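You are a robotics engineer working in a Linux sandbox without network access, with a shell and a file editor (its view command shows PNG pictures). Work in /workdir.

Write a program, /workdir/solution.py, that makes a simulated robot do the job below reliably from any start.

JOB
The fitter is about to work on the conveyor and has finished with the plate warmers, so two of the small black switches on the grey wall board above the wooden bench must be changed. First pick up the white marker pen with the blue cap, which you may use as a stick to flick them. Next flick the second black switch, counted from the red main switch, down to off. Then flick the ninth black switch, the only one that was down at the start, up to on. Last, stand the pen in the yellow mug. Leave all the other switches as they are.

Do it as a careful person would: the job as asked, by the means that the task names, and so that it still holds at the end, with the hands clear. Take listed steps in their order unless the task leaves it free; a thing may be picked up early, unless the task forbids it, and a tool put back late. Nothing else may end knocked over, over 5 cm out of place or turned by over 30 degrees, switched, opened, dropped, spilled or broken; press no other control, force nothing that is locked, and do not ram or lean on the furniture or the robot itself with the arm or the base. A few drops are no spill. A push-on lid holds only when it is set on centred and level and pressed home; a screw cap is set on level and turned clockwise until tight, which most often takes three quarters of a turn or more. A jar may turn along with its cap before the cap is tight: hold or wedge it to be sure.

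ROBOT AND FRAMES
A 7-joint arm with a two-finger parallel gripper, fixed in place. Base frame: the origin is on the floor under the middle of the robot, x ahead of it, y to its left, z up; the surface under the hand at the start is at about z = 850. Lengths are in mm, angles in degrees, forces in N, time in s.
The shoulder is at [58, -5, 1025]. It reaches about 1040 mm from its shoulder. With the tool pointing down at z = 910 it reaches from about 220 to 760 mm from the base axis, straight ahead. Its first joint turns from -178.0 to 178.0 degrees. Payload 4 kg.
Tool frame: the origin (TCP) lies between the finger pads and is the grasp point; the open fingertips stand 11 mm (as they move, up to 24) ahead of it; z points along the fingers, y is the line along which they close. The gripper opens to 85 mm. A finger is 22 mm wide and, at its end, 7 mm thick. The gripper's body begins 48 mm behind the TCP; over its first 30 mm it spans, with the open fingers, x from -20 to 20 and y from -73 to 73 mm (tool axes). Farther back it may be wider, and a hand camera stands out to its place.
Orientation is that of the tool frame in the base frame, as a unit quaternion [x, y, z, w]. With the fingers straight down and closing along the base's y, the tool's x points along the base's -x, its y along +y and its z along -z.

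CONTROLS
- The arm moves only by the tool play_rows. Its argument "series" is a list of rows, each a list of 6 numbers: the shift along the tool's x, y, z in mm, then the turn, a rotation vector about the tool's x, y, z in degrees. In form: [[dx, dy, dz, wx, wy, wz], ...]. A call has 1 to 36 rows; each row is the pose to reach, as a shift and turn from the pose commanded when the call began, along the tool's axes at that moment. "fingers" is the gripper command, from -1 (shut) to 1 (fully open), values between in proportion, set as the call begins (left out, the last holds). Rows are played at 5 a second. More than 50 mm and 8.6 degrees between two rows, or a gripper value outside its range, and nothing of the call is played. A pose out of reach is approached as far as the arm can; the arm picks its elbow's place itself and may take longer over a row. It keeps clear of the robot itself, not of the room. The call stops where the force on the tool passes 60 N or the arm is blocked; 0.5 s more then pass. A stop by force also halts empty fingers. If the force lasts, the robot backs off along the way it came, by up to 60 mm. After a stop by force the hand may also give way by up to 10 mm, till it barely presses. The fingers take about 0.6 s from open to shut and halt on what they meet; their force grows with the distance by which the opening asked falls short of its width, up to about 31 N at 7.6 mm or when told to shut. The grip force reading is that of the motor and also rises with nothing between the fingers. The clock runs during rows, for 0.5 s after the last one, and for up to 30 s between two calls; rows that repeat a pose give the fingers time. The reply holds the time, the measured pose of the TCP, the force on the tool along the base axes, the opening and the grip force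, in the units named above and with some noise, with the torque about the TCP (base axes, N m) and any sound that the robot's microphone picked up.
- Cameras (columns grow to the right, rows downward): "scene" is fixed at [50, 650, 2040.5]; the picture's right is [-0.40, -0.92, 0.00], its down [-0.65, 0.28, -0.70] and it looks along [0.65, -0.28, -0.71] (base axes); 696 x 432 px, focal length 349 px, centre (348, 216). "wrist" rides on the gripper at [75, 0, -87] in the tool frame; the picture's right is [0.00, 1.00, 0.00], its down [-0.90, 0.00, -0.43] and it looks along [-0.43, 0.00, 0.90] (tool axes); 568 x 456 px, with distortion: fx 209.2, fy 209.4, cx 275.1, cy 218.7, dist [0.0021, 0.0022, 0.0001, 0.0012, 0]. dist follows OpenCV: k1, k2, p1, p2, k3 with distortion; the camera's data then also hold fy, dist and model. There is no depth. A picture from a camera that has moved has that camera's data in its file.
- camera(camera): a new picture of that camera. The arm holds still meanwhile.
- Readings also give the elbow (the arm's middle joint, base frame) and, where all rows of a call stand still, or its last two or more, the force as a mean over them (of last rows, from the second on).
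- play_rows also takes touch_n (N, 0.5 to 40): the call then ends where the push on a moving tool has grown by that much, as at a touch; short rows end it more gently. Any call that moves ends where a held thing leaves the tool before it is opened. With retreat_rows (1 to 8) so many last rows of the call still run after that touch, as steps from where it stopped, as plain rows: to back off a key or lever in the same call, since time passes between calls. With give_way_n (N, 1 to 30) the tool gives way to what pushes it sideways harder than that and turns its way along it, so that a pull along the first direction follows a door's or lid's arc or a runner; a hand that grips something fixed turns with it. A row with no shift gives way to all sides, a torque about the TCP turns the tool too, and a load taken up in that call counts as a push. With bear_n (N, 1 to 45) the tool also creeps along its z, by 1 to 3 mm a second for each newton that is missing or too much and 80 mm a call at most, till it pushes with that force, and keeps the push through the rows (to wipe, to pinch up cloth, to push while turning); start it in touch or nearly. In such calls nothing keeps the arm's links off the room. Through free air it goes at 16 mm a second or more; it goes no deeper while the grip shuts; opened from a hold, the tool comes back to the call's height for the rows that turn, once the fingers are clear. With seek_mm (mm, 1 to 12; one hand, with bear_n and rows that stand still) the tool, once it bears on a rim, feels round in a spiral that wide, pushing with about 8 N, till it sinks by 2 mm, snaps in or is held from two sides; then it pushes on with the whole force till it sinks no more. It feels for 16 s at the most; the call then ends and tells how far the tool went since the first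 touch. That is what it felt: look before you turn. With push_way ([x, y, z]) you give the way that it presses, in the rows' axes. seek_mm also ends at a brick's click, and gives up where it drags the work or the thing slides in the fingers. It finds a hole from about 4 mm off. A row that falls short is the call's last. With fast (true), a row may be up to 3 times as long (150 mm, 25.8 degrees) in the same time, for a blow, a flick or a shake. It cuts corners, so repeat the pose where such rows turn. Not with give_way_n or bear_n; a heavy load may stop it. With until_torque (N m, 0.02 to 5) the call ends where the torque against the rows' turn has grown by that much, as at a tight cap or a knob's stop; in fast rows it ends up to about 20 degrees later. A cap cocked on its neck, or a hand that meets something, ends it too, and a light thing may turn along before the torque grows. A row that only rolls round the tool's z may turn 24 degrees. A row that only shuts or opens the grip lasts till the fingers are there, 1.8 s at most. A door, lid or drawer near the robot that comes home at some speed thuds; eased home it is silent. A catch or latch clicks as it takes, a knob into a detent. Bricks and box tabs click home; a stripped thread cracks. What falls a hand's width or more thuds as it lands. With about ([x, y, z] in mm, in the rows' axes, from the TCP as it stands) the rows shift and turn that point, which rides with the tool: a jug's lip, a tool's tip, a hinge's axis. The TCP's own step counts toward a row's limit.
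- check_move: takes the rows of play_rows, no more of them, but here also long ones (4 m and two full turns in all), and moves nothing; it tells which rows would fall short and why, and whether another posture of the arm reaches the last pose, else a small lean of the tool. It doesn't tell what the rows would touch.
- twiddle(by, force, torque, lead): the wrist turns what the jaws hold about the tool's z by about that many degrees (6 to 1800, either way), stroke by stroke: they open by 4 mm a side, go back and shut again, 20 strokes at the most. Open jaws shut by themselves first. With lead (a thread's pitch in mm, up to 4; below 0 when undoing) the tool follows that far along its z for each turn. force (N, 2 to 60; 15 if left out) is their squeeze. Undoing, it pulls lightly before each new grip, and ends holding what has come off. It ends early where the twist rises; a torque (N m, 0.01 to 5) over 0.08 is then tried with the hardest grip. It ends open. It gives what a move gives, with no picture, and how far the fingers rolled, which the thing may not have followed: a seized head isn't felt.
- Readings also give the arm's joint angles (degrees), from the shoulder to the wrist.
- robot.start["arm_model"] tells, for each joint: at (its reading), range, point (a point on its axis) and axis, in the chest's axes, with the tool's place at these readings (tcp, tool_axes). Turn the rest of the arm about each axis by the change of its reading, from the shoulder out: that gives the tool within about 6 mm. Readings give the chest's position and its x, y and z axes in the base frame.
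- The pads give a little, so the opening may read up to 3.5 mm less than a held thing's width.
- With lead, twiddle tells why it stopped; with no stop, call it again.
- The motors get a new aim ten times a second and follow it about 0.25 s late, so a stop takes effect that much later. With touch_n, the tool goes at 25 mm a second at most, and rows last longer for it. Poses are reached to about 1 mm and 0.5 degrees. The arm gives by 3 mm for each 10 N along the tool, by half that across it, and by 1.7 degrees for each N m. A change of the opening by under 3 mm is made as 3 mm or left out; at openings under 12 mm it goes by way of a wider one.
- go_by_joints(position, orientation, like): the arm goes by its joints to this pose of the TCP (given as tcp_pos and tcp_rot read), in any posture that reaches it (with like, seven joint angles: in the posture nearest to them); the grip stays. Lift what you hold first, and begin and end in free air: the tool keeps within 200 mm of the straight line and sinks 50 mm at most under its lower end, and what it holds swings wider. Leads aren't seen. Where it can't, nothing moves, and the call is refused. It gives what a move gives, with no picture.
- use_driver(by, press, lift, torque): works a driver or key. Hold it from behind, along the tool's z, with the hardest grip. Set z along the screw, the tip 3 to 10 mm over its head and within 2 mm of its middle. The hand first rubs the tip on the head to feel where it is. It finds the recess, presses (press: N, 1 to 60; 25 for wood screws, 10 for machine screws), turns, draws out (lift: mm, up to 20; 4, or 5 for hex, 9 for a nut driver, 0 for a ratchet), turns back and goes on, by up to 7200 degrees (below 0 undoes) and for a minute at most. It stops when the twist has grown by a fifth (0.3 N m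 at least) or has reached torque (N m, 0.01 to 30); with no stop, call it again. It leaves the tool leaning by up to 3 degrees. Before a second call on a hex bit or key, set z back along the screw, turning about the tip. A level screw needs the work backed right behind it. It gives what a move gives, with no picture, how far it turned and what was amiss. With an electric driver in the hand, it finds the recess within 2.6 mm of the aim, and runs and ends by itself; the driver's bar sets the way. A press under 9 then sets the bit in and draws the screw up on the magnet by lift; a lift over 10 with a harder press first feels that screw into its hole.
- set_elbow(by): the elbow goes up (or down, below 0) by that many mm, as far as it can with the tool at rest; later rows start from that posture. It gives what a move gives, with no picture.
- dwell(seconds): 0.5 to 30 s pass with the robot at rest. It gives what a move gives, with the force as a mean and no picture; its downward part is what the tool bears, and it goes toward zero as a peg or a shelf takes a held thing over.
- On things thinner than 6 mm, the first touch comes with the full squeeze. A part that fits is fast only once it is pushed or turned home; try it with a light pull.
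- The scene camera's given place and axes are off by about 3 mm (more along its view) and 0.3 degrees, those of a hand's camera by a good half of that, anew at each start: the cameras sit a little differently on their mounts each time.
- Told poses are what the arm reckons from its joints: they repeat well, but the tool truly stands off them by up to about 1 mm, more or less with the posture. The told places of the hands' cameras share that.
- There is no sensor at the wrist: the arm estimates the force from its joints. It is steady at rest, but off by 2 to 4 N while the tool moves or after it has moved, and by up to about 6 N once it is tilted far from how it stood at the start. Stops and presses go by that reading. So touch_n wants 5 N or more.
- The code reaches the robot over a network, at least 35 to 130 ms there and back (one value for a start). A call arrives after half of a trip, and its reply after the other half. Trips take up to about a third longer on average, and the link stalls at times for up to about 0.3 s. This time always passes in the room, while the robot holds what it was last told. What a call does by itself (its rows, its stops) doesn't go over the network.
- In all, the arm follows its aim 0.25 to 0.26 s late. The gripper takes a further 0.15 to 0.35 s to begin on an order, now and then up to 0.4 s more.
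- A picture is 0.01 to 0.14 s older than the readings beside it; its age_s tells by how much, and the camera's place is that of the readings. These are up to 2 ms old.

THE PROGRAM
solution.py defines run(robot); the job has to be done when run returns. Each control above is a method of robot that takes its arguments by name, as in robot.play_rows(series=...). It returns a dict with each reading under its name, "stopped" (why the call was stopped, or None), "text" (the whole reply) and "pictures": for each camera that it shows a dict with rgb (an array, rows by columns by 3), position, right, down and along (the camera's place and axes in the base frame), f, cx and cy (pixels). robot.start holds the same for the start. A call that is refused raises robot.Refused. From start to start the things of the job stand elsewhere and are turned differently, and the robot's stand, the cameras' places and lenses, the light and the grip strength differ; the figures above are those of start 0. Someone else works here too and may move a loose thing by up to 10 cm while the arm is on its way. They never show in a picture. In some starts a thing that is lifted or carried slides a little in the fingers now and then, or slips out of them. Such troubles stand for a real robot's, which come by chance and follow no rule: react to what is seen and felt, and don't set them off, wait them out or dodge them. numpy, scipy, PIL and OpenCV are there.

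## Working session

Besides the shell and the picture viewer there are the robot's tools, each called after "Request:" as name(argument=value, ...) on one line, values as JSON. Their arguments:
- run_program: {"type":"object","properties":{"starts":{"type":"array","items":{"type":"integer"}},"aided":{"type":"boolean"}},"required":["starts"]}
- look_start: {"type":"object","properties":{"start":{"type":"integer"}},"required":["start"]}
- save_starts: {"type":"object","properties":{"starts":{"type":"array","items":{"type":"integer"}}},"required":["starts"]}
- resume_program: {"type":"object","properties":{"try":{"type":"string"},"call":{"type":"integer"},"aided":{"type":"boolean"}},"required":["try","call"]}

Start 0 reads:
t: 0.0
tcp_pos: [490.0, 83.0, 1129.4]
tcp_rot: [0.001, 1.0, 0.001, 0.0]
contact_force: [0.0, 0.0, 0.0]
moment: [0.0, 0.0, 0.0]
width: 85.1
gripper_force: 0.0
joint angles: [-20.9, 24.4, -52.8, 69.5, 19.2, 94.8, 152.4]
elbow: [215.0, -67.9, 1410.0]
chest position: [-0.1, -0.1, 1024.9]
chest axes: [[1.0, 0.0, 0.0], [0.0, 1.0, 0.0], [0.0, 0.0, 1.0]]
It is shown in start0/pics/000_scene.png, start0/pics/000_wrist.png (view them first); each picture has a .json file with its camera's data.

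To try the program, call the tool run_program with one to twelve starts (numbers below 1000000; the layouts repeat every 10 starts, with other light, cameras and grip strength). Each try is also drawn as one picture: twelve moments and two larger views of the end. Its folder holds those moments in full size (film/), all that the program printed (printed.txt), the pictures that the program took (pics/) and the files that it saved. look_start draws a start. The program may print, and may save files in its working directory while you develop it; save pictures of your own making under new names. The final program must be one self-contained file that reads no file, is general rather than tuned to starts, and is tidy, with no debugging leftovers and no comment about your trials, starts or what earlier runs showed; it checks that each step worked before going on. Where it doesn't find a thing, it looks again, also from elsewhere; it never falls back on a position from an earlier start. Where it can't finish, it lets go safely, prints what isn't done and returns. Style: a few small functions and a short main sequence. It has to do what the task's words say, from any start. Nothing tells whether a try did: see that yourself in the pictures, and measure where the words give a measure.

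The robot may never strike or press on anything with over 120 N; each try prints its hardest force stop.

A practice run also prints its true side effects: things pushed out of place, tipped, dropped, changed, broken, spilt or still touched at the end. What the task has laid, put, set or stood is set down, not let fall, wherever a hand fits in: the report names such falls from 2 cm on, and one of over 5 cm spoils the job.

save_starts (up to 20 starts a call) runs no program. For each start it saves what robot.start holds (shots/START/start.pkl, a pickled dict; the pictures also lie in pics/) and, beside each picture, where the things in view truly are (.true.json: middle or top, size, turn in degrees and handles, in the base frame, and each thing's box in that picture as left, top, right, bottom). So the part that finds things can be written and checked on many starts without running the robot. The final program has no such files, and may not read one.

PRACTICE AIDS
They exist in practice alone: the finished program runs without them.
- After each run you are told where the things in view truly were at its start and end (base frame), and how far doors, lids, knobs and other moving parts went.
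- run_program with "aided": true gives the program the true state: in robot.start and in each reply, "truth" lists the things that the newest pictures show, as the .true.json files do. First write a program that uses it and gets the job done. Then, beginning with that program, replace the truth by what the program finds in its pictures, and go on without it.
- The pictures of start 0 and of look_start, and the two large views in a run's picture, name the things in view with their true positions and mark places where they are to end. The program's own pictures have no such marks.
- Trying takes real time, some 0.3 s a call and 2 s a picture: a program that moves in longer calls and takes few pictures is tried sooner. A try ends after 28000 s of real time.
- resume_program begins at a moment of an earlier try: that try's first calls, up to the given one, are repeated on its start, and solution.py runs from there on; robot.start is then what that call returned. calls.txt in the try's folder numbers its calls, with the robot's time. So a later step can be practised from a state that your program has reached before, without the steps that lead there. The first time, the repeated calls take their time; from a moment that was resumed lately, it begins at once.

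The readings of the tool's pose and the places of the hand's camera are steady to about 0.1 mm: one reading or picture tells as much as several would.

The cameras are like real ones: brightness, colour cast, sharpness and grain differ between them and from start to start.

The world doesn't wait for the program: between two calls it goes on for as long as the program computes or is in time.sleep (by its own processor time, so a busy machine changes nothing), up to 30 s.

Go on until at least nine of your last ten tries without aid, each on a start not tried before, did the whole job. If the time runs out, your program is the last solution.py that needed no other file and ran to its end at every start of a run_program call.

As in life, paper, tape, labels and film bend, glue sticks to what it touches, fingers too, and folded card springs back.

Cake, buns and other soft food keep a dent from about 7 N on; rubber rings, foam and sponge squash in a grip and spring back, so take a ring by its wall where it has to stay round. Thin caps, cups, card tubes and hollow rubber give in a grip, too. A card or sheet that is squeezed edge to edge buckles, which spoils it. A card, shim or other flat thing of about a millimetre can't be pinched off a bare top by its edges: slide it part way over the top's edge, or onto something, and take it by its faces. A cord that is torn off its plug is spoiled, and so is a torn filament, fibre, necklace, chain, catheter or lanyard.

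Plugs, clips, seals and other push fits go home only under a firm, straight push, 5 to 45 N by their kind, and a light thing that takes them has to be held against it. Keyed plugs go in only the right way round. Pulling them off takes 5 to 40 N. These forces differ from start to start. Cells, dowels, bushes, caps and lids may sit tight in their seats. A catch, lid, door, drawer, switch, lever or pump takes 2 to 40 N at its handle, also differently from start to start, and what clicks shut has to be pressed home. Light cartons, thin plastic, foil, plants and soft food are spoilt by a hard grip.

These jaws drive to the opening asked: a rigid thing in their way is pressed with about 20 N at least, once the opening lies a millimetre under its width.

```bash
cd /workdir; ls -laR . | head -50; cat start0/pics/*.json; nproc; python3 -V; python3 -c "import cv2, scipy, numpy; print(cv2.__version__, scipy.__version__, numpy.__version__)"
```

```text
.:
total 16
drwxr-xr-x  4 agent agent 4096 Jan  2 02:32 .
drwxr-xr-x 22 root  root  4096 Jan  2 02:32 ..
drwxr-xr-x  2 agent agent 4096 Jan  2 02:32 pics
drwxr-xr-x  3 agent agent 4096 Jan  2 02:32 start0

./pics:
total 8
drwxr-xr-x 2 agent agent 4096 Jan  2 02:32 .
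drwxr-xr-x 4 agent agent 4096 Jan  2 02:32 ..

./start0:
total 12
drwxr-xr-x 3 agent agent 4096 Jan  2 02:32 .
drwxr-xr-x 4 agent agent 4096 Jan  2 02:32 ..
drwxr-xr-x 2 agent agent 4096 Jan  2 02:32 pics

./start0/pics:
total 808
drwxr-xr-x 2 agent agent   4096 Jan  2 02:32 .
drwxr-xr-x 3 agent agent   4096 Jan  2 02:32 ..
-rw-r--r-- 1 agent agent    196 Jan  1  1970 000_scene.json
-rw-r--r-- 1 agent agent 440916 Jan  1  1970 000_scene.png
-rw-r--r-- 1 agent agent    268 Jan  1  1970 000_wrist.json
-rw-r--r-- 1 agent agent 367731 Jan  1  1970 000_wrist.png
{"position": [50.0, 650.0, 2040.5], "right": [-0.3953, -0.9186, 0.0], "down": [-0.6528, 0.2809, -0.7035], "along": [0.6462, -0.2781, -0.7107], "f": 348.9, "cx": 348.0, "cy": 216.0, "age_s": 0.047}{"position": [415.2, 83.3, 1216.5], "right": [0.0011, 1.0, 0.002], "down": [0.9029, -0.0018, 0.4298], "along": [0.4298, 0.0013, -0.9029], "f": 209.2, "cx": 275.1, "cy": 218.7, "fy": 209.4, "dist": [0.0021, 0.0022, 0.0001, 0.0012, 0], "model": "radial", "age_s": 0.015}2
Python 3.13.15
4.12.0 1.16.1 2.3.5
```

View /workdir/start0/pics/000_scene.png

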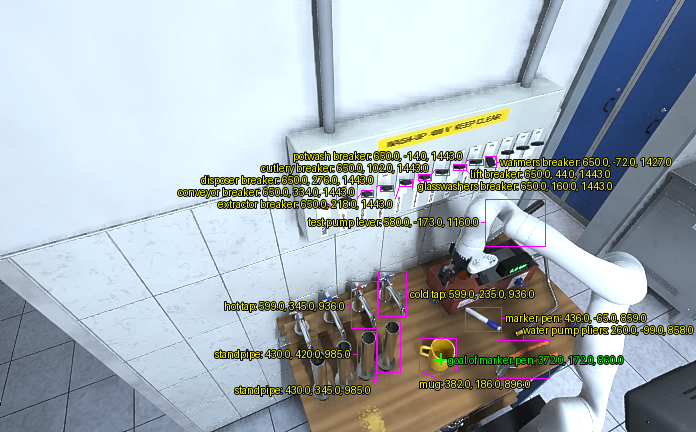

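View /workdir/start0/pics/000_wrist.png

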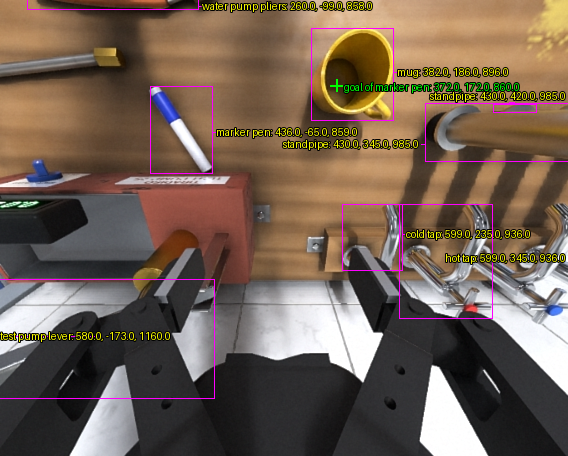

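Request:
save_starts(starts=[0,1,2,3,4,5,6,7,8,9,10,11,12,13,14,15,16,17,18,19])

```text
shots/0: start.pkl, pics/000_scene.true.json, pics/000_wrist.true.json
shots/1: start.pkl, pics/000_scene.true.json, pics/000_wrist.true.json
shots/2: start.pkl, pics/000_scene.true.json, pics/000_wrist.true.json
shots/3: start.pkl, pics/000_scene.true.json, pics/000_wrist.true.json
shots/4: start.pkl, pics/000_scene.true.json, pics/000_wrist.true.json
shots/5: start.pkl, pics/000_scene.true.json, pics/000_wrist.true.json
shots/6: start.pkl, pics/000_scene.true.json, pics/000_wrist.true.json
shots/7: start.pkl, pics/000_scene.true.json, pics/000_wrist.true.json
shots/8: start.pkl, pics/000_scene.true.json, pics/000_wrist.true.json
shots/9: start.pkl, pics/000_scene.true.json, pics/000_wrist.true.json
shots/10: start.pkl, pics/000_scene.true.json, pics/000_wrist.true.json
shots/11: start.pkl, pics/000_scene.true.json, pics/000_wrist.true.json
shots/12: start.pkl, pics/000_scene.true.json, pics/000_wrist.true.json
shots/13: start.pkl, pics/000_scene.true.json, pics/000_wrist.true.json
shots/14: start.pkl, pics/000_scene.true.json, pics/000_wrist.true.json
shots/15: start.pkl, pics/000_scene.true.json, pics/000_wrist.true.json
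shots/16: start.pkl, pics/000_scene.true.json, pics/000_wrist.true.json
shots/17: start.pkl, pics/000_scene.true.json, pics/000_wrist.true.json
shots/18: start.pkl, pics/000_scene.true.json, pics/000_wrist.true.json
shots/19: start.pkl, pics/000_scene.true.json, pics/000_wrist.true.json
```

```bash
cd /workdir; ls -R shots/0; cat shots/0/pics/000_scene.true.json; echo; cat shots/0/pics/000_wrist.true.json; echo; python3 -c "
import pickle
s=pickle.load(open('shots/0/start.pkl','rb'))
for k,v in s.items():
    if k=='pictures':
        for c,p in v.items():
            print(c,{a:(b if a!='rgb' else b.shape) for a,b in p.items()})
    else: print(k,v)
"
```

```text
shots/0:
pics
start.pkl

shots/0/pics:
000_scene.json
000_scene.png
000_scene.true.json
000_wrist.json
000_wrist.png
000_wrist.true.json
{"time_s": 0.0, "things": [{"name": "marker pen", "centre": [436.0, -65.0, 859.0], "size": [133.0, 24.0, 21.0], "yaw": -153.0, "tilt": 23, "foot_top_z": [844.0, 874.0], "box": [465, 307, 501, 331]}, {"name": "conveyor breaker", "centre": [650.0, 334.0, 1443.0], "handles": [[643.0, 334.0, 1447.0]], "moves": "turns", "axis": [0.0, 1.0, 0.0], "pivot": [664.0, 334.0, 1435.0], "now": 60.0, "shut_open": [0.0, 60.0], "box": [361, 190, 373, 197]}, {"name": "warmers breaker", "centre": [650.0, -72.0, 1427.0], "handles": [[643.0, -72.0, 1423.0]], "moves": "turns", "axis": [0.0, 1.0, 0.0], "pivot": [664.0, -72.0, 1435.0], "now": -0.0, "shut_open": [0.0, 60.0], "box": [485, 156, 496, 167]}, {"name": "mug", "centre": [382.0, 186.0, 896.0], "size": [112.0, 78.0, 92.0], "yaw": 53.0, "tilt": 0, "foot_top_z": [850.0, 942.0], "box": [419, 338, 456, 371]}, {"name": "test pump lever", "centre": [580.0, -173.0, 1160.0], "handles": [[580.0, -254.0, 1212.0]], "moves": "turns", "axis": [1.0, 0.0, 0.0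], "pivot": [580.0, 5.0, 1050.0], "now": -0.0, "shut_open": [0.0, 30.0], "box": [485, 199, 545, 246]}, {"name": "cold tap", "centre": [599.0, 235.0, 936.0], "size": [60.0, 163.0, 161.0], "yaw": -90.0, "tilt": 0, "foot_top_z": [856.0, 1017.0], "box": [378, 271, 406, 316]}, {"name": "standpipe", "centre": [430.0, 345.0, 985.0], "size": [60.0, 60.0, 270.0], "yaw": 0.0, "tilt": 0, "foot_top_z": [850.0, 1120.0], "box": [377, 321, 400, 372]}, {"name": "hot tap", "centre": [599.0, 345.0, 936.0], "size": [60.0, 163.0, 161.0], "yaw": -90.0, "tilt": 0, "foot_top_z": [856.0, 1017.0], "box": [351, 281, 377, 328]}, {"name": "cutlery breaker", "centre": [650.0, 102.0, 1443.0], "handles": [[643.0, 102.0, 1447.0]], "moves": "turns", "axis": [0.0, 1.0, 0.0], "pivot": [664.0, 102.0, 1435.0], "now": 60.0, "shut_open": [0.0, 60.0], "box": [435, 169, 449, 175]}, {"name": "lift breaker", "centre": [650.0, 44.0, 1443.0], "handles": [[643.0, 44.0, 1447.0]], "moves": "turns", "axis": [0.0, 1.0, 0.0], "pivot": [664.0, 44.0, 1435.0], "now": 60.0, "shut_open": [0.0, 60.0], "box": [453, 164, 466, 170]}, {"name": "glasswashers breaker", "centre": [650.0, 160.0, 1443.0], "handles": [[643.0, 160.0, 1447.0]], "moves": "turns", "axis": [0.0, 1.0, 0.0], "pivot": [664.0, 160.0, 1435.0], "now": 60.0, "shut_open": [0.0, 60.0], "box": [418, 174, 431, 180]}, {"name": "potwash breaker", "centre": [650.0, -14.0, 1443.0], "handles": [[643.0, -14.0, 1447.0]], "moves": "turns", "axis": [0.0, 1.0, 0.0], "pivot": [664.0, -14.0, 1435.0], "now": 60.0, "shut_open": [0.0, 60.0], "box": [469, 159, 483, 165]}, {"name": "standpipe", "centre": [430.0, 420.0, 985.0], "size": [60.0, 60.0, 270.0], "yaw": 0.0, "tilt": 0, "foot_top_z": [850.0, 1120.0], "box": [357, 331, 376, 381]}, {"name": "extractor breaker", "centre": [650.0,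 218.0, 1443.0], "handles": [[643.0, 218.0, 1447.0]], "moves": "turns", "axis": [0.0, 1.0, 0.0], "pivot": [664.0, 218.0, 1435.0], "now": 60.0, "shut_open": [0.0, 60.0], "box": [399, 179, 412, 186]}, {"name": "water pump pliers", "centre": [260.0, -99.0, 858.0], "size": [243.0, 58.0, 17.0], "yaw": 85.0, "tilt": 1, "foot_top_z": [848.0, 867.0], "handles": [[255.0, -155.0, 857.0]], "box": [497, 340, 549, 378]}, {"name": "disposer breaker", "centre": [650.0, 276.0, 1443.0], "handles": [[643.0, 276.0, 1447.0]], "moves": "turns", "axis": [0.0, 1.0, 0.0], "pivot": [664.0, 276.0, 1435.0], "now": 60.0, "shut_open": [0.0, 60.0], "box": [380, 185, 393, 191]}]}
{"time_s": 0.0, "things": [{"name": "marker pen", "centre": [436.0, -65.0, 859.0], "size": [133.0, 24.0, 21.0], "yaw": -153.0, "tilt": 23, "foot_top_z": [844.0, 874.0], "box": [150, 86, 212, 173]}, {"name": "conveyor breaker", "centre": [650.0, 334.0, 1443.0], "handles": [[643.0, 334.0, 1447.0]], "moves": "turns", "axis": [0.0, 1.0, 0.0], "pivot": [664.0, 334.0, 1435.0], "now": 60.0, "shut_open": [0.0, 60.0]}, {"name": "warmers breaker", "centre": [650.0, -72.0, 1427.0], "handles": [[643.0, -72.0, 1423.0]], "moves": "turns", "axis": [0.0, 1.0, 0.0], "pivot": [664.0, -72.0, 1435.0], "now": -0.0, "shut_open": [0.0, 60.0]}, {"name": "mug", "centre": [382.0, 186.0, 896.0], "size": [112.0, 78.0, 92.0], "yaw": 53.0, "tilt": 0, "foot_top_z": [850.0, 942.0], "box": [311, 28, 393, 120]}, {"name": "test pump lever", "centre": [580.0, -173.0, 1160.0], "handles": [[580.0, -254.0, 1212.0]], "moves": "turns", "axis": [1.0, 0.0, 0.0], "pivot": [580.0, 5.0, 1050.0], "now": -0.0, "shut_open": [0.0, 30.0], "box": [-26, 279, 214, 398]}, {"name": "cold tap", "centre": [599.0, 235.0, 936.0], "size": [60.0, 163.0, 161.0], "yaw": -90.0, "tilt": 0,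 "foot_top_z": [856.0, 1017.0], "box": [342, 204, 402, 270]}, {"name": "standpipe", "centre": [430.0, 345.0, 985.0], "size": [60.0, 60.0, 270.0], "yaw": 0.0, "tilt": 0, "foot_top_z": [850.0, 1120.0], "box": [425, 103, 578, 161]}, {"name": "hot tap", "centre": [599.0, 345.0, 936.0], "size": [60.0, 163.0, 161.0], "yaw": -90.0, "tilt": 0, "foot_top_z": [856.0, 1017.0], "box": [399, 204, 492, 318]}, {"name": "cutlery breaker", "centre": [650.0, 102.0, 1443.0], "handles": [[643.0, 102.0, 1447.0]], "moves": "turns", "axis": [0.0, 1.0, 0.0], "pivot": [664.0, 102.0, 1435.0], "now": 60.0, "shut_open": [0.0, 60.0]}, {"name": "lift breaker", "centre": [650.0, 44.0, 1443.0], "handles": [[643.0, 44.0, 1447.0]], "moves": "turns", "axis": [0.0, 1.0, 0.0], "pivot": [664.0, 44.0, 1435.0], "now": 60.0, "shut_open": [0.0, 60.0]}, {"name": "glasswashers breaker", "centre": [650.0, 160.0, 1443.0], "handles": [[643.0, 160.0, 1447.0]], "moves": "turns", "axis": [0.0, 1.0, 0.0], "pivot": [664.0, 160.0, 1435.0], "now": 60.0, "shut_open": [0.0, 60.0]}, {"name": "potwash breaker", "centre": [650.0, -14.0, 1443.0], "handles": [[643.0, -14.0, 1447.0]], "moves": "turns", "axis": [0.0, 1.0, 0.0], "pivot": [664.0, -14.0, 1435.0], "now": 60.0, "shut_open": [0.0, 60.0]}, {"name": "standpipe", "centre": [430.0, 420.0, 985.0], "size": [60.0, 60.0, 270.0], "yaw": 0.0, "tilt": 0, "foot_top_z": [850.0, 1120.0], "box": [493, 104, 536, 112]}, {"name": "extractor breaker", "centre": [650.0, 218.0, 1443.0], "handles": [[643.0, 218.0, 1447.0]], "moves": "turns", "axis": [0.0, 1.0, 0.0], "pivot": [664.0, 218.0, 1435.0], "now": 60.0, "shut_open": [0.0, 60.0]}, {"name": "water pump pliers", "centre": [260.0, -99.0, 858.0], "size": [243.0, 58.0, 17.0], "yaw": 85.0, "tilt": 1, "foot_top_z": [848.0, 867.0], "handles": [[255.0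, -155.0, 857.0]], "box": [27, -22, 198, 9]}, {"name": "disposer breaker", "centre": [650.0, 276.0, 1443.0], "handles": [[643.0, 276.0, 1447.0]], "moves": "turns", "axis": [0.0, 1.0, 0.0], "pivot": [664.0, 276.0, 1435.0], "now": 60.0, "shut_open": [0.0, 60.0]}]}
stopped None
text t: 0.0
tcp_pos: [490.0, 83.0, 1129.4]
tcp_rot: [0.001, 1.0, 0.001, 0.0]
contact_force: [0.0, 0.0, 0.0]
moment: [0.0, 0.0, 0.0]
width: 85.1
gripper_force: 0.0
joint angles: [-20.9, 24.4, -52.8, 69.5, 19.2, 94.8, 152.4]
elbow: [215.0, -67.9, 1410.0]
chest position: [-0.1, -0.1, 1024.9]
chest axes: [[1.0, 0.0, 0.0], [0.0, 1.0, 0.0], [0.0, 0.0, 1.0]]
t 0.0
tcp_pos [490.0, 83.0, 1129.4]
tcp_rot [0.001, 1.0, 0.001, 0.0]
contact_force [0.0, 0.0, 0.0]
moment [0.0, 0.0, 0.0]
width 85.1
gripper_force 0.0
joint angles [-20.9, 24.4, -52.8, 69.5, 19.2, 94.8, 152.4]
elbow [215.0, -67.9, 1410.0]
chest position [-0.1, -0.1, 1024.9]
chest axes [[1.0, 0.0, 0.0], [0.0, 1.0, 0.0], [0.0, 0.0, 1.0]]
scene {'position': array([  50. ,  650. , 2040.5]), 'right': array([-0.3953, -0.9186,  0.    ]), 'down': array([-0.6528,  0.2809, -0.7035]), 'along': array([ 0.6462, -0.2781, -0.7107]), 'f': 348.9, 'cx': 348.0, 'cy': 216.0, 'age_s': 0.047, 'rgb': (432, 696, 3)}
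wrist {'position': array([ 415.2,   83.3, 1216.5]), 'right': array([0.0011, 1.    , 0.002 ]), 'down': array([ 0.9029, -0.0018,  0.4298]), 'along': array([ 0.4298,  0.0013, -0.9029]), 'f': 209.2, 'cx': 275.1, 'cy': 218.7, 'fy': 209.4, 'dist': array([0.0021, 0.0022, 0.0001, 0.0012, 0.    ]), 'model': 'radial', 'age_s': 0.015, 'rgb': (456, 568, 3)}
arm_model {'at': [-20.91, 24.38, -52.78, 69.51, 19.23, 94.82, 152.37], 'range': [[-175.0, 175.0], [-126.0, 126.0], [-175.0, 175.0], [2.0, 145.0], [-175.0, 175.0], [-117.0, 117.0], [-175.0, 175.0]], 'point': [[60.0, 0.0, -128.4], [58.1, -5.0, 0.0], [136.9, -42.0, 191.6], [215.1, -67.7, 385.3], [396.3, 33.7, 405.1], [489.7, 82.7, 414.1], [489.8, 83.0, 246.7]], 'axis': [[0.0, 0.0, 1.0], [0.3568, 0.9342, 0.0], [-0.3856, 0.1473, -0.9108], [-0.4618, 0.8238, 0.3287], [-0.8832, -0.4612, -0.0849], [-0.4629, 0.8864, 0.0005], [-0.0006, -0.0009, 1.0]], 'slides': [False, False, False, False, False, False, False], 'tcp': [489.8, 83.1, 104.6], 'tool_axes': [[-1.0, 0.001, -0.0006], [0.001, 1.0, 0.0009], [0.0006, 0.0009, -1.0]]}
```

```bash
cd /workdir; cat > summ.py <<'E'
import pickle, json, numpy as np, cv2, sys
for i in range(20):
    s=pickle.load(open(f'shots/{i}/start.pkl','rb'))
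    th={}
    for c in ('scene','wrist'):
        for t in json.load(open(f'shots/{i}/pics/000_{c}.true.json'))['things']:
            th.setdefault((t['name'],tuple(t['centre'])),t)
    print('==',i,s['tcp_pos'],s['tcp_rot'],s['chest position'],s['pictures']['scene']['position'],s['pictures']['scene']['along'],s['pictures']['scene']['f'],s['pictures']['wrist']['f'], s['joint angles'])
    if i<10 or 1:
      for (n,c),t in sorted(th.items()):
        if 'breaker' in n and n.split()[0] not in('conveyor','warmers'): continue
        if i>=10 and n not in ('marker pen','mug','conveyor breaker'): continue
        print('   ',n,c,t.get('size'),t.get('yaw'),t.get('tilt'),t.get('foot_top_z'),t.get('pivot',''),t.get('axis',''),t.get('handles',''))
E
python3 summ.py
python3 - <<'E'
import pickle,numpy as np,cv2
for c in ('scene','wrist'):
  for b in (0,1):
    ims=[pickle.load(open(f'/workdir/shots/{i}/start.pkl','rb'))['pictures'][c]['rgb'] for i in range(b*6,b*6+6)]
    m=np.vstack([np.hstack(ims[0:2]),np.hstack(ims[2:4]),np.hstack(ims[4:6])]) if c=='scene' else np.vstack([np.hstack(ims[0:3]),np.hstack(ims[3:6])])
    cv2.imwrite(f'/tmp/m_{c}{b}.png',m[...,::-1])
E
```

```text
== 0 [490.0, 83.0, 1129.4] [0.001, 1.0, 0.001, 0.0] [-0.1, -0.1, 1024.9] [  50.   650.  2040.5] [ 0.6462 -0.2781 -0.7107] 348.9 209.2 [-20.9, 24.4, -52.8, 69.5, 19.2, 94.8, 152.4]
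    cold tap (599.0, 235.0, 936.0) [60.0, 163.0, 161.0] -90.0 0 [856.0, 1017.0]   
    conveyor breaker (650.0, 334.0, 1443.0) None None None None [664.0, 334.0, 1435.0] [0.0, 1.0, 0.0] [[643.0, 334.0, 1447.0]]
    hot tap (599.0, 345.0, 936.0) [60.0, 163.0, 161.0] -90.0 0 [856.0, 1017.0]   
    marker pen (436.0, -65.0, 859.0) [133.0, 24.0, 21.0] -153.0 23 [844.0, 874.0]   
    mug (382.0, 186.0, 896.0) [112.0, 78.0, 92.0] 53.0 0 [850.0, 942.0]   
    standpipe (430.0, 345.0, 985.0) [60.0, 60.0, 270.0] 0.0 0 [850.0, 1120.0]   
    standpipe (430.0, 420.0, 985.0) [60.0, 60.0, 270.0] 0.0 0 [850.0, 1120.0]   
    test pump lever (580.0, -173.0, 1160.0) None None None None [580.0, 5.0, 1050.0] [1.0, 0.0, 0.0] [[580.0, -254.0, 1212.0]]
    warmers breaker (650.0, -72.0, 1427.0) None None None None [664.0, -72.0, 1435.0] [0.0, 1.0, 0.0] [[643.0, -72.0, 1423.0]]
    water pump pliers (260.0, -99.0, 858.0) [243.0, 58.0, 17.0] 85.0 1 [848.0, 867.0]   [[255.0, -155.0, 857.0]]
== 1 [489.8, -91.7, 1128.8] [0.001, 1.0, 0.0, -0.001] [0.0, 0.1, 1024.7] [ 220.   650.  1880.5] [ 0.1079 -0.6215 -0.7759] 348.1 209.2 [-1.4, 17.4, 16.0, 70.9, -4.7, 92.5, -163.5]
    cold tap (649.0, 235.0, 936.0) [60.0, 163.0, 161.0] -90.0 0 [856.0, 1017.0]   
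    conveyor breaker (700.0, 334.0, 1443.0) None None None None [714.0, 334.0, 1435.0] [0.0, 1.0, 0.0] [[693.0, 334.0, 1447.0]]
    marker pen (473.0, 116.0, 859.0) [133.0, 24.0, 21.0] -123.0 23 [844.0, 874.0]   
    mug (334.0, 394.0, 896.0) [112.0, 78.0, 92.0] 165.0 0 [850.0, 942.0]   
    tape measure (320.0, -350.0, 883.0) [72.0, 32.0, 67.0] -60.0 1 [850.0, 917.0]   
    test pump bleed switch (539.0, -270.0, 900.0) None None None None [550.0, -270.0, 900.0] [1.0, 0.0, 0.0] [[530.0, -270.0, 900.0]]
    test pump lever (630.0, -173.0, 1160.0) None None None None [630.0, 5.0, 1050.0] [1.0, 0.0, 0.0] [[630.0, -254.0, 1212.0]]
    warmers breaker (700.0, -72.0, 1427.0) None None None None [714.0, -72.0, 1435.0] [0.0, 1.0, 0.0] [[693.0, -72.0, 1423.0]]
    water pump pliers (310.0, -99.0, 858.0) [243.0, 58.0, 17.0] 85.0 1 [848.0, 867.0]   [[305.0, -155.0, 857.0]]
== 2 [370.9, -44.6, 1129.6] [0.0, 1.0, 0.0, 0.0] [0.0, 0.2, 1024.7] [  50.  -500.  1880.5] [ 0.2207  0.1018 -0.97  ] 285.5 209.2 [-75.3, 28.6, -104.5, 89.7, 27.9, 97.1, 152.7]
    conveyor breaker (434.0, -650.0, 1443.0) None None None None [434.0, -664.0, 1435.0] [1.0, 0.0, 0.0] [[434.0, -643.0, 1447.0]]
    marker pen (66.0, -461.0, 859.0) [133.0, 24.0, 21.0] -161.0 23 [844.0, 874.0]   
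    mug (449.0, -274.0, 896.0) [112.0, 78.0, 92.0] 102.0 0 [850.0, 942.0]   
    standpipe (445.0, -430.0, 985.0) [60.0, 60.0, 270.0] -90.0 0 [850.0, 1120.0]   
    standpipe (520.0, -430.0, 985.0) [60.0, 60.0, 270.0] -90.0 0 [850.0, 1120.0]   
    warmers breaker (28.0, -650.0, 1427.0) None None None None [28.0, -664.0, 1435.0] [1.0, 0.0, 0.0] [[28.0, -643.0, 1423.0]]
== 3 [371.5, 33.5, 1129.5] [0.0, 1.0, 0.0, 0.001] [0.1, 0.0, 1024.8] [  50.   649.9 1880.3] [ 0.1983 -0.639  -0.7432] 309.9 209.2 [-56.5, 35.5, -110.7, 89.9, 33.8, 101.8, 129.4]
    cold tap (699.0, 135.0, 936.0) [60.0, 163.0, 161.0] -90.0 0 [856.0, 1017.0]   
    conveyor breaker (750.0, 234.0, 1443.0) None None None None [764.0, 234.0, 1435.0] [0.0, 1.0, 0.0] [[743.0, 234.0, 1447.0]]
    marker pen (498.0, 17.0, 859.0) [133.0, 24.0, 21.0] 168.0 23 [844.0, 874.0]   
    mug (381.0, 301.0, 896.0) [112.0, 78.0, 92.0] 163.0 0 [850.0, 942.0]   
    standpipe (530.0, 245.0, 985.0) [60.0, 60.0, 270.0] 0.0 0 [850.0, 1120.0]   
    standpipe (530.0, 320.0, 985.0) [60.0, 60.0, 270.0] 0.0 0 [850.0, 1120.0]   
    standpipe (530.0, 395.0, 985.0) [60.0, 60.0, 270.0] 0.0 0 [850.0, 1120.0]   
    test pump lever (680.0, -273.0, 1160.0) None None None None [680.0, -95.0, 1050.0] [1.0, 0.0, 0.0] [[680.0, -354.0, 1212.0]]
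    warmers breaker (750.0, -172.0, 1427.0) None None None None [764.0, -172.0, 1435.0] [0.0, 1.0, 0.0] [[743.0, -172.0, 1423.0]]
    water pump pliers (360.0, -199.0, 858.0) [243.0, 58.0, 17.0] 85.0 1 [848.0, 867.0]   [[355.0, -255.0, 857.0]]
== 4 [372.7, -30.6, 1129.3] [-0.001, 1.0, 0.0, 0.0] [-0.0, 0.1, 1024.7] [ 400.   650.  2040.5] [ 0.0082 -0.3211 -0.947 ] 259.5 209.2 [-117.8, -27.5, -71.7, 89.8, -26.4, 98.5, -135.9]
    conveyor breaker (650.0, 434.0, 1443.0) None None None None [664.0, 434.0, 1435.0] [0.0, 1.0, 0.0] [[643.0, 434.0, 1447.0]]
    marker pen (428.0, 183.0, 859.0) [133.0, 24.0, 21.0] -37.0 23 [844.0, 874.0]   
    mug (443.0, 311.0, 896.0) [112.0, 78.0, 92.0] 71.0 0 [850.0, 942.0]   
    tape measure (270.0, -250.0, 883.0) [72.0, 32.0, 67.0] -60.0 1 [850.0, 917.0]   
    test pump bleed switch (489.0, -170.0, 900.0) None None None None [500.0, -170.0, 900.0] [1.0, 0.0, 0.0] [[480.0, -170.0, 900.0]]
    test pump lever (580.0, -73.0, 1160.0) None None None None [580.0, 105.0, 1050.0] [1.0, 0.0, 0.0] [[580.0, -154.0, 1212.0]]
    warmers breaker (650.0, 28.0, 1427.0) None None None None [664.0, 28.0, 1435.0] [0.0, 1.0, 0.0] [[643.0, 28.0, 1423.0]]
    water pump pliers (260.0, 1.0, 858.0) [243.0, 58.0, 17.0] 85.0 1 [848.0, 867.0]   [[255.0, -55.0, 857.0]]
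== 5 [371.8, 31.3, 1129.6] [0.0, 1.0, -0.001, 0.001] [-0.0, -0.1, 1024.7] [  50.   500.  1880.5] [ 0.6806 -0.2239 -0.6976] 333.1 209.2 [-56.7, 35.5, -110.7, 90.0, 33.9, 101.9, 129.7]
    cold tap (699.0, 135.0, 936.0) [60.0, 163.0, 161.0] -90.0 0 [856.0, 1017.0]   
    conveyor breaker (750.0, 234.0, 1443.0) None None None None [764.0, 234.0, 1435.0] [0.0, 1.0, 0.0] [[743.0, 234.0, 1447.0]]
    marker pen (475.0, 32.0, 859.0) [133.0, 24.0, 21.0] -4.0 23 [844.0, 874.0]   
    mug (417.0, 285.0, 896.0) [112.0, 78.0, 92.0] 137.0 0 [850.0, 942.0]   
    standpipe (530.0, 245.0, 985.0) [60.0, 60.0, 270.0] 0.0 0 [850.0, 1120.0]   
    standpipe (530.0, 320.0, 985.0) [60.0, 60.0, 270.0] 0.0 0 [850.0, 1120.0]   
    standpipe (530.0, 395.0, 985.0) [60.0, 60.0, 270.0] 0.0 0 [850.0, 1120.0]   
    test pump lever (680.0, -273.0, 1160.0) None None None None [680.0, -95.0, 1050.0] [1.0, 0.0, 0.0] [[680.0, -354.0, 1212.0]]
    warmers breaker (750.0, -172.0, 1427.0) None None None None [764.0, -172.0, 1435.0] [0.0, 1.0, 0.0] [[743.0, -172.0, 1423.0]]
    water pump pliers (360.0, -199.0, 858.0) [243.0, 58.0, 17.0] 85.0 1 [848.0, 867.0]   [[355.0, -255.0, 857.0]]
== 6 [495.0, 52.5, 1130.0] [0.001, 1.0, 0.0, 0.001] [0.2, -0.3, 1024.9] [  50.   650.  1880.5] [ 0.2273 -0.6274 -0.7448] 312.0 209.2 [-25.1, 24.5, -53.3, 69.4, 19.6, 94.9, 156.2]
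    cold tap (699.0, 185.0, 936.0) [60.0, 163.0, 161.0] -90.0 0 [856.0, 1017.0]   
    conveyor breaker (750.0, 284.0, 1443.0) None None None None [764.0, 284.0, 1435.0] [0.0, 1.0, 0.0] [[743.0, 284.0, 1447.0]]
    hot tap (699.0, 295.0, 936.0) [60.0, 163.0, 161.0] -90.0 0 [856.0, 1017.0]   
    marker pen (515.0, -67.0, 859.0) [133.0, 24.0, 21.0] 78.0 23 [844.0, 874.0]   
    mug (382.0, 234.0, 896.0) [112.0, 78.0, 92.0] 127.0 0 [850.0, 942.0]   
    standpipe (530.0, 295.0, 985.0) [60.0, 60.0, 270.0] 0.0 0 [850.0, 1120.0]   
    standpipe (530.0, 370.0, 985.0) [60.0, 60.0, 270.0] 0.0 0 [850.0, 1120.0]   
    standpipe (530.0, 445.0, 985.0) [60.0, 60.0, 270.0] 0.0 0 [850.0, 1120.0]   
    test pump lever (680.0, -223.0, 1160.0) None None None None [680.0, -45.0, 1050.0] [1.0, 0.0, 0.0] [[680.0, -304.0, 1212.0]]
    warmers breaker (750.0, -122.0, 1427.0) None None None None [764.0, -122.0, 1435.0] [0.0, 1.0, 0.0] [[743.0, -122.0, 1423.0]]
    water pump pliers (360.0, -149.0, 858.0) [243.0, 58.0, 17.0] 85.0 1 [848.0, 867.0]   [[355.0, -205.0, 857.0]]
== 7 [494.7, 53.3, 1129.7] [0.0, 1.0, 0.001, 0.0] [-0.2, -0.1, 1024.9] [  50.   500.  2040.5] [ 0.5527  0.037  -0.8326] 324.8 209.2 [-25.0, 24.6, -53.3, 69.4, 19.5, 94.9, 156.2]
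    cold tap (649.0, 185.0, 936.0) [60.0, 163.0, 161.0] -90.0 0 [856.0, 1017.0]   
    conveyor breaker (700.0, 284.0, 1443.0) None None None None [714.0, 284.0, 1435.0] [0.0, 1.0, 0.0] [[693.0, 284.0, 1447.0]]
    hot tap (649.0, 295.0, 936.0) [60.0, 163.0, 161.0] -90.0 0 [856.0, 1017.0]   
    marker pen (479.0, -18.0, 859.0) [133.0, 24.0, 21.0] 112.0 23 [844.0, 874.0]   
    mug (430.0, 164.0, 896.0) [112.0, 78.0, 92.0] 102.0 0 [850.0, 942.0]   
    standpipe (480.0, 295.0, 985.0) [60.0, 60.0, 270.0] 0.0 0 [850.0, 1120.0]   
    standpipe (480.0, 370.0, 985.0) [60.0, 60.0, 270.0] 0.0 0 [850.0, 1120.0]   
    test pump lever (630.0, -223.0, 1160.0) None None None None [630.0, -45.0, 1050.0] [1.0, 0.0, 0.0] [[630.0, -304.0, 1212.0]]
    warmers breaker (700.0, -122.0, 1427.0) None None None None [714.0, -122.0, 1435.0] [0.0, 1.0, 0.0] [[693.0, -122.0, 1423.0]]
    water pump pliers (310.0, -149.0, 858.0) [243.0, 58.0, 17.0] 85.0 1 [848.0, 867.0]   [[305.0, -205.0, 857.0]]
== 8 [371.4, 23.2, 1128.8] [0.003, 1.0, -0.001, -0.001] [0.0, 0.0, 1024.6] [  50.   500.  1880.5] [ 0.5989 -0.2721 -0.7532] 328.8 209.2 [31.3, -1.0, 26.8, 92.2, 0.5, 88.8, 175.2]
    cold tap (699.0, 135.0, 936.0) [60.0, 163.0, 161.0] -90.0 0 [856.0, 1017.0]   
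    conveyor breaker (750.0, 234.0, 1443.0) None None None None [764.0, 234.0, 1435.0] [0.0, 1.0, 0.0] [[743.0, 234.0, 1447.0]]
    marker pen (499.0, -7.0, 859.0) [133.0, 24.0, 21.0] 37.0 23 [844.0, 874.0]   
    mug (418.0, 230.0, 896.0) [112.0, 78.0, 92.0] 44.0 0 [850.0, 942.0]   
    standpipe (530.0, 245.0, 985.0) [60.0, 60.0, 270.0] 0.0 0 [850.0, 1120.0]   
    standpipe (530.0, 320.0, 985.0) [60.0, 60.0, 270.0] 0.0 0 [850.0, 1120.0]   
    standpipe (530.0, 395.0, 985.0) [60.0, 60.0, 270.0] 0.0 0 [850.0, 1120.0]   
    test pump lever (680.0, -273.0, 1160.0) None None None None [680.0, -95.0, 1050.0] [1.0, 0.0, 0.0] [[680.0, -354.0, 1212.0]]
    warmers breaker (750.0, -172.0, 1427.0) None None None None [764.0, -172.0, 1435.0] [0.0, 1.0, 0.0] [[743.0, -172.0, 1423.0]]
    water pump pliers (360.0, -199.0, 858.0) [243.0, 58.0, 17.0] 85.0 1 [848.0, 867.0]   [[355.0, -255.0, 857.0]]
== 9 [372.8, -27.1, 1129.5] [0.0, 1.0, 0.0, 0.0] [0.1, 0.2, 1024.8] [  50.   650.  1880.5] [ 0.0582 -0.8774 -0.4762] 300.2 209.2 [-2.8, -0.1, 2.4, 91.3, 0.0, 88.8, -174.9]
    cold tap (589.0, -328.0, 936.0) [60.0, 163.0, 161.0] -135.0 0 [856.0, 1017.0]   
    conveyor breaker (696.0, -294.0, 1443.0) None None None None [706.0, -304.0, 1435.0] [0.71, 0.71, 0.0] [[691.0, -289.0, 1447.0]]
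    hot tap (667.0, -250.0, 936.0) [60.0, 163.0, 161.0] -135.0 0 [856.0, 1017.0]   
    marker pen (394.0, -229.0, 859.0) [133.0, 24.0, 21.0] -56.0 23 [844.0, 874.0]   
    mug (420.0, -21.0, 896.0) [112.0, 78.0, 92.0] 133.0 0 [850.0, 942.0]   
    standpipe (548.0, -131.0, 985.0) [60.0, 60.0, 270.0] -45.0 0 [850.0, 1120.0]   
    standpipe (601.0, -78.0, 985.0) [60.0, 60.0, 270.0] -45.0 0 [850.0, 1120.0]   
    standpipe (654.0, -25.0, 985.0) [60.0, 60.0, 270.0] -45.0 0 [850.0, 1120.0]   
    standpipe (707.0, 28.0, 985.0) [60.0, 60.0, 270.0] -45.0 0 [850.0, 1120.0]   
    warmers breaker (409.0, -581.0, 1427.0) None None None None [419.0, -591.0, 1435.0] [0.71, 0.71, 0.0] [[404.0, -576.0, 1423.0]]
== 10 [489.6, 83.0, 1129.4] [0.0, 1.0, 0.0, 0.0] [-0.0, -0.0, 1024.6] [  50.   500.  1880.5] [ 0.6159 -0.3244 -0.718 ] 288.1 209.2 [-20.9, 24.4, -52.8, 69.5, 19.3, 94.9, 152.3]
    conveyor breaker (650.0, 334.0, 1443.0) None None None None [664.0, 334.0, 1435.0] [0.0, 1.0, 0.0] [[643.0, 334.0, 1447.0]]
    marker pen (436.0, -65.0, 859.0) [133.0, 24.0, 21.0] -153.0 23 [844.0, 874.0]   
    mug (382.0, 186.0, 896.0) [112.0, 78.0, 92.0] 53.0 0 [850.0, 942.0]   
== 11 [490.8, -91.0, 1129.3] [0.0, 1.0, -0.001, 0.0] [-0.1, 0.0, 1024.9] [ 220.   500.  1880.5] [ 0.538  -0.0665 -0.8403] 352.0 209.2 [-1.3, 17.4, 15.9, 70.7, -4.6, 92.4, -163.6]
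    conveyor breaker (700.0, 334.0, 1443.0) None None None None [714.0, 334.0, 1435.0] [0.0, 1.0, 0.0] [[693.0, 334.0, 1447.0]]
    marker pen (473.0, 116.0, 859.0) [133.0, 24.0, 21.0] -123.0 23 [844.0, 874.0]   
    mug (334.0, 394.0, 896.0) [112.0, 78.0, 92.0] 165.0 0 [850.0, 942.0]   
== 12 [370.3, -44.6, 1129.0] [0.0, 1.0, 0.0, -0.001] [-0.1, -0.1, 1024.6] [  50.  -500.  1880.5] [ 0.2505  0.0278 -0.9677] 328.0 209.2 [-75.3, 28.7, -104.4, 89.8, 27.8, 97.1, 152.6]
    conveyor breaker (434.0, -650.0, 1443.0) None None None None [434.0, -664.0, 1435.0] [1.0, 0.0, 0.0] [[434.0, -643.0, 1447.0]]
    marker pen (66.0, -461.0, 859.0) [133.0, 24.0, 21.0] -161.0 23 [844.0, 874.0]   
    mug (449.0, -274.0, 896.0) [112.0, 78.0, 92.0] 102.0 0 [850.0, 942.0]   
== 13 [371.0, 33.6, 1129.4] [0.0, 1.0, 0.0, 0.0] [-0.1, -0.1, 1024.8] [  50.   500.  1880.5] [ 0.6286  0.1541 -0.7623] 260.8 209.2 [-56.5, 35.5, -110.7, 90.0, 33.7, 101.8, 129.4]
    conveyor breaker (750.0, 234.0, 1443.0) None None None None [764.0, 234.0, 1435.0] [0.0, 1.0, 0.0] [[743.0, 234.0, 1447.0]]
    marker pen (498.0, 17.0, 859.0) [133.0, 24.0, 21.0] 168.0 23 [844.0, 874.0]   
    mug (381.0, 301.0, 896.0) [112.0, 78.0, 92.0] 163.0 0 [850.0, 942.0]   
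== 14 [373.0, -31.3, 1129.6] [0.0, 1.0, 0.0, 0.001] [0.1, 0.1, 1024.7] [  50.   650.  1880.5] [ 0.6346 -0.1568 -0.7568] 347.5 209.2 [-117.8, -27.5, -71.7, 89.8, -26.3, 98.4, -135.9]
    conveyor breaker (650.0, 434.0, 1443.0) None None None None [664.0, 434.0, 1435.0] [0.0, 1.0, 0.0] [[643.0, 434.0, 1447.0]]
    marker pen (428.0, 183.0, 859.0) [133.0, 24.0, 21.0] -37.0 23 [844.0, 874.0]   
    mug (443.0, 311.0, 896.0) [112.0, 78.0, 92.0] 71.0 0 [850.0, 942.0]   
== 15 [371.7, 31.8, 1130.0] [0.001, 1.0, 0.0, 0.001] [0.0, -0.0, 1024.9] [  50.   650.  1880.5] [ 0.363  -0.6163 -0.6988] 346.6 209.2 [-56.7, 35.6, -110.8, 89.9, 33.9, 102.0, 129.5]
    conveyor breaker (750.0, 234.0, 1443.0) None None None None [764.0, 234.0, 1435.0] [0.0, 1.0, 0.0] [[743.0, 234.0, 1447.0]]
    marker pen (475.0, 32.0, 859.0) [133.0, 24.0, 21.0] -4.0 23 [844.0, 874.0]   
    mug (417.0, 285.0, 896.0) [112.0, 78.0, 92.0] 137.0 0 [850.0, 942.0]   
== 16 [495.3, 52.0, 1129.6] [0.001, 1.0, 0.0, 0.001] [-0.0, 0.1, 1024.8] [ 220.   500.  1880.5] [ 0.5226 -0.07   -0.8497] 345.6 209.2 [-25.2, 24.6, -53.3, 69.4, 19.6, 94.9, 156.2]
    conveyor breaker (750.0, 284.0, 1443.0) None None None None [764.0, 284.0, 1435.0] [0.0, 1.0, 0.0] [[743.0, 284.0, 1447.0]]
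    marker pen (515.0, -67.0, 859.0) [133.0, 24.0, 21.0] 78.0 23 [844.0, 874.0]   
    mug (382.0, 234.0, 896.0) [112.0, 78.0, 92.0] 127.0 0 [850.0, 942.0]   
== 17 [494.7, 53.5, 1129.5] [0.0, 1.0, 0.0, 0.0] [0.1, 0.0, 1024.7] [ 220.   500.  1880.5] [ 0.2219 -0.7243 -0.6528] 313.4 209.2 [-25.0, 24.6, -53.2, 69.4, 19.5, 95.0, 156.2]
    conveyor breaker (700.0, 284.0, 1443.0) None None None None [714.0, 284.0, 1435.0] [0.0, 1.0, 0.0] [[693.0, 284.0, 1447.0]]
    marker pen (479.0, -18.0, 859.0) [133.0, 24.0, 21.0] 112.0 23 [844.0, 874.0]   
    mug (430.0, 164.0, 896.0) [112.0, 78.0, 92.0] 102.0 0 [850.0, 942.0]   
== 18 [372.1, 24.1, 1129.2] [0.001, 1.0, -0.001, 0.0] [0.1, -0.0, 1024.9] [  50.   500.  1880.5] [ 0.5519 -0.3401 -0.7614] 337.6 209.2 [31.3, -1.0, 26.7, 92.2, 0.5, 88.7, 175.3]
    conveyor breaker (750.0, 234.0, 1443.0) None None None None [764.0, 234.0, 1435.0] [0.0, 1.0, 0.0] [[743.0, 234.0, 1447.0]]
    marker pen (499.0, -7.0, 859.0) [133.0, 24.0, 21.0] 37.0 23 [844.0, 874.0]   
    mug (418.0, 230.0, 896.0) [112.0, 78.0, 92.0] 44.0 0 [850.0, 942.0]   
== 19 [373.0, -26.5, 1128.8] [0.0, 1.0, 0.0, -0.001] [-0.1, -0.1, 1024.8] [  50.   650.  1880.5] [ 0.4443 -0.5834 -0.6799] 267.6 209.2 [-2.8, 0.0, 2.4, 91.4, 0.0, 88.8, -174.9]
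    marker pen (394.0, -229.0, 859.0) [133.0, 24.0, 21.0] -56.0 23 [844.0, 874.0]   
    mug (420.0, -21.0, 896.0) [112.0, 78.0, 92.0] 133.0 0 [850.0, 942.0]   
```

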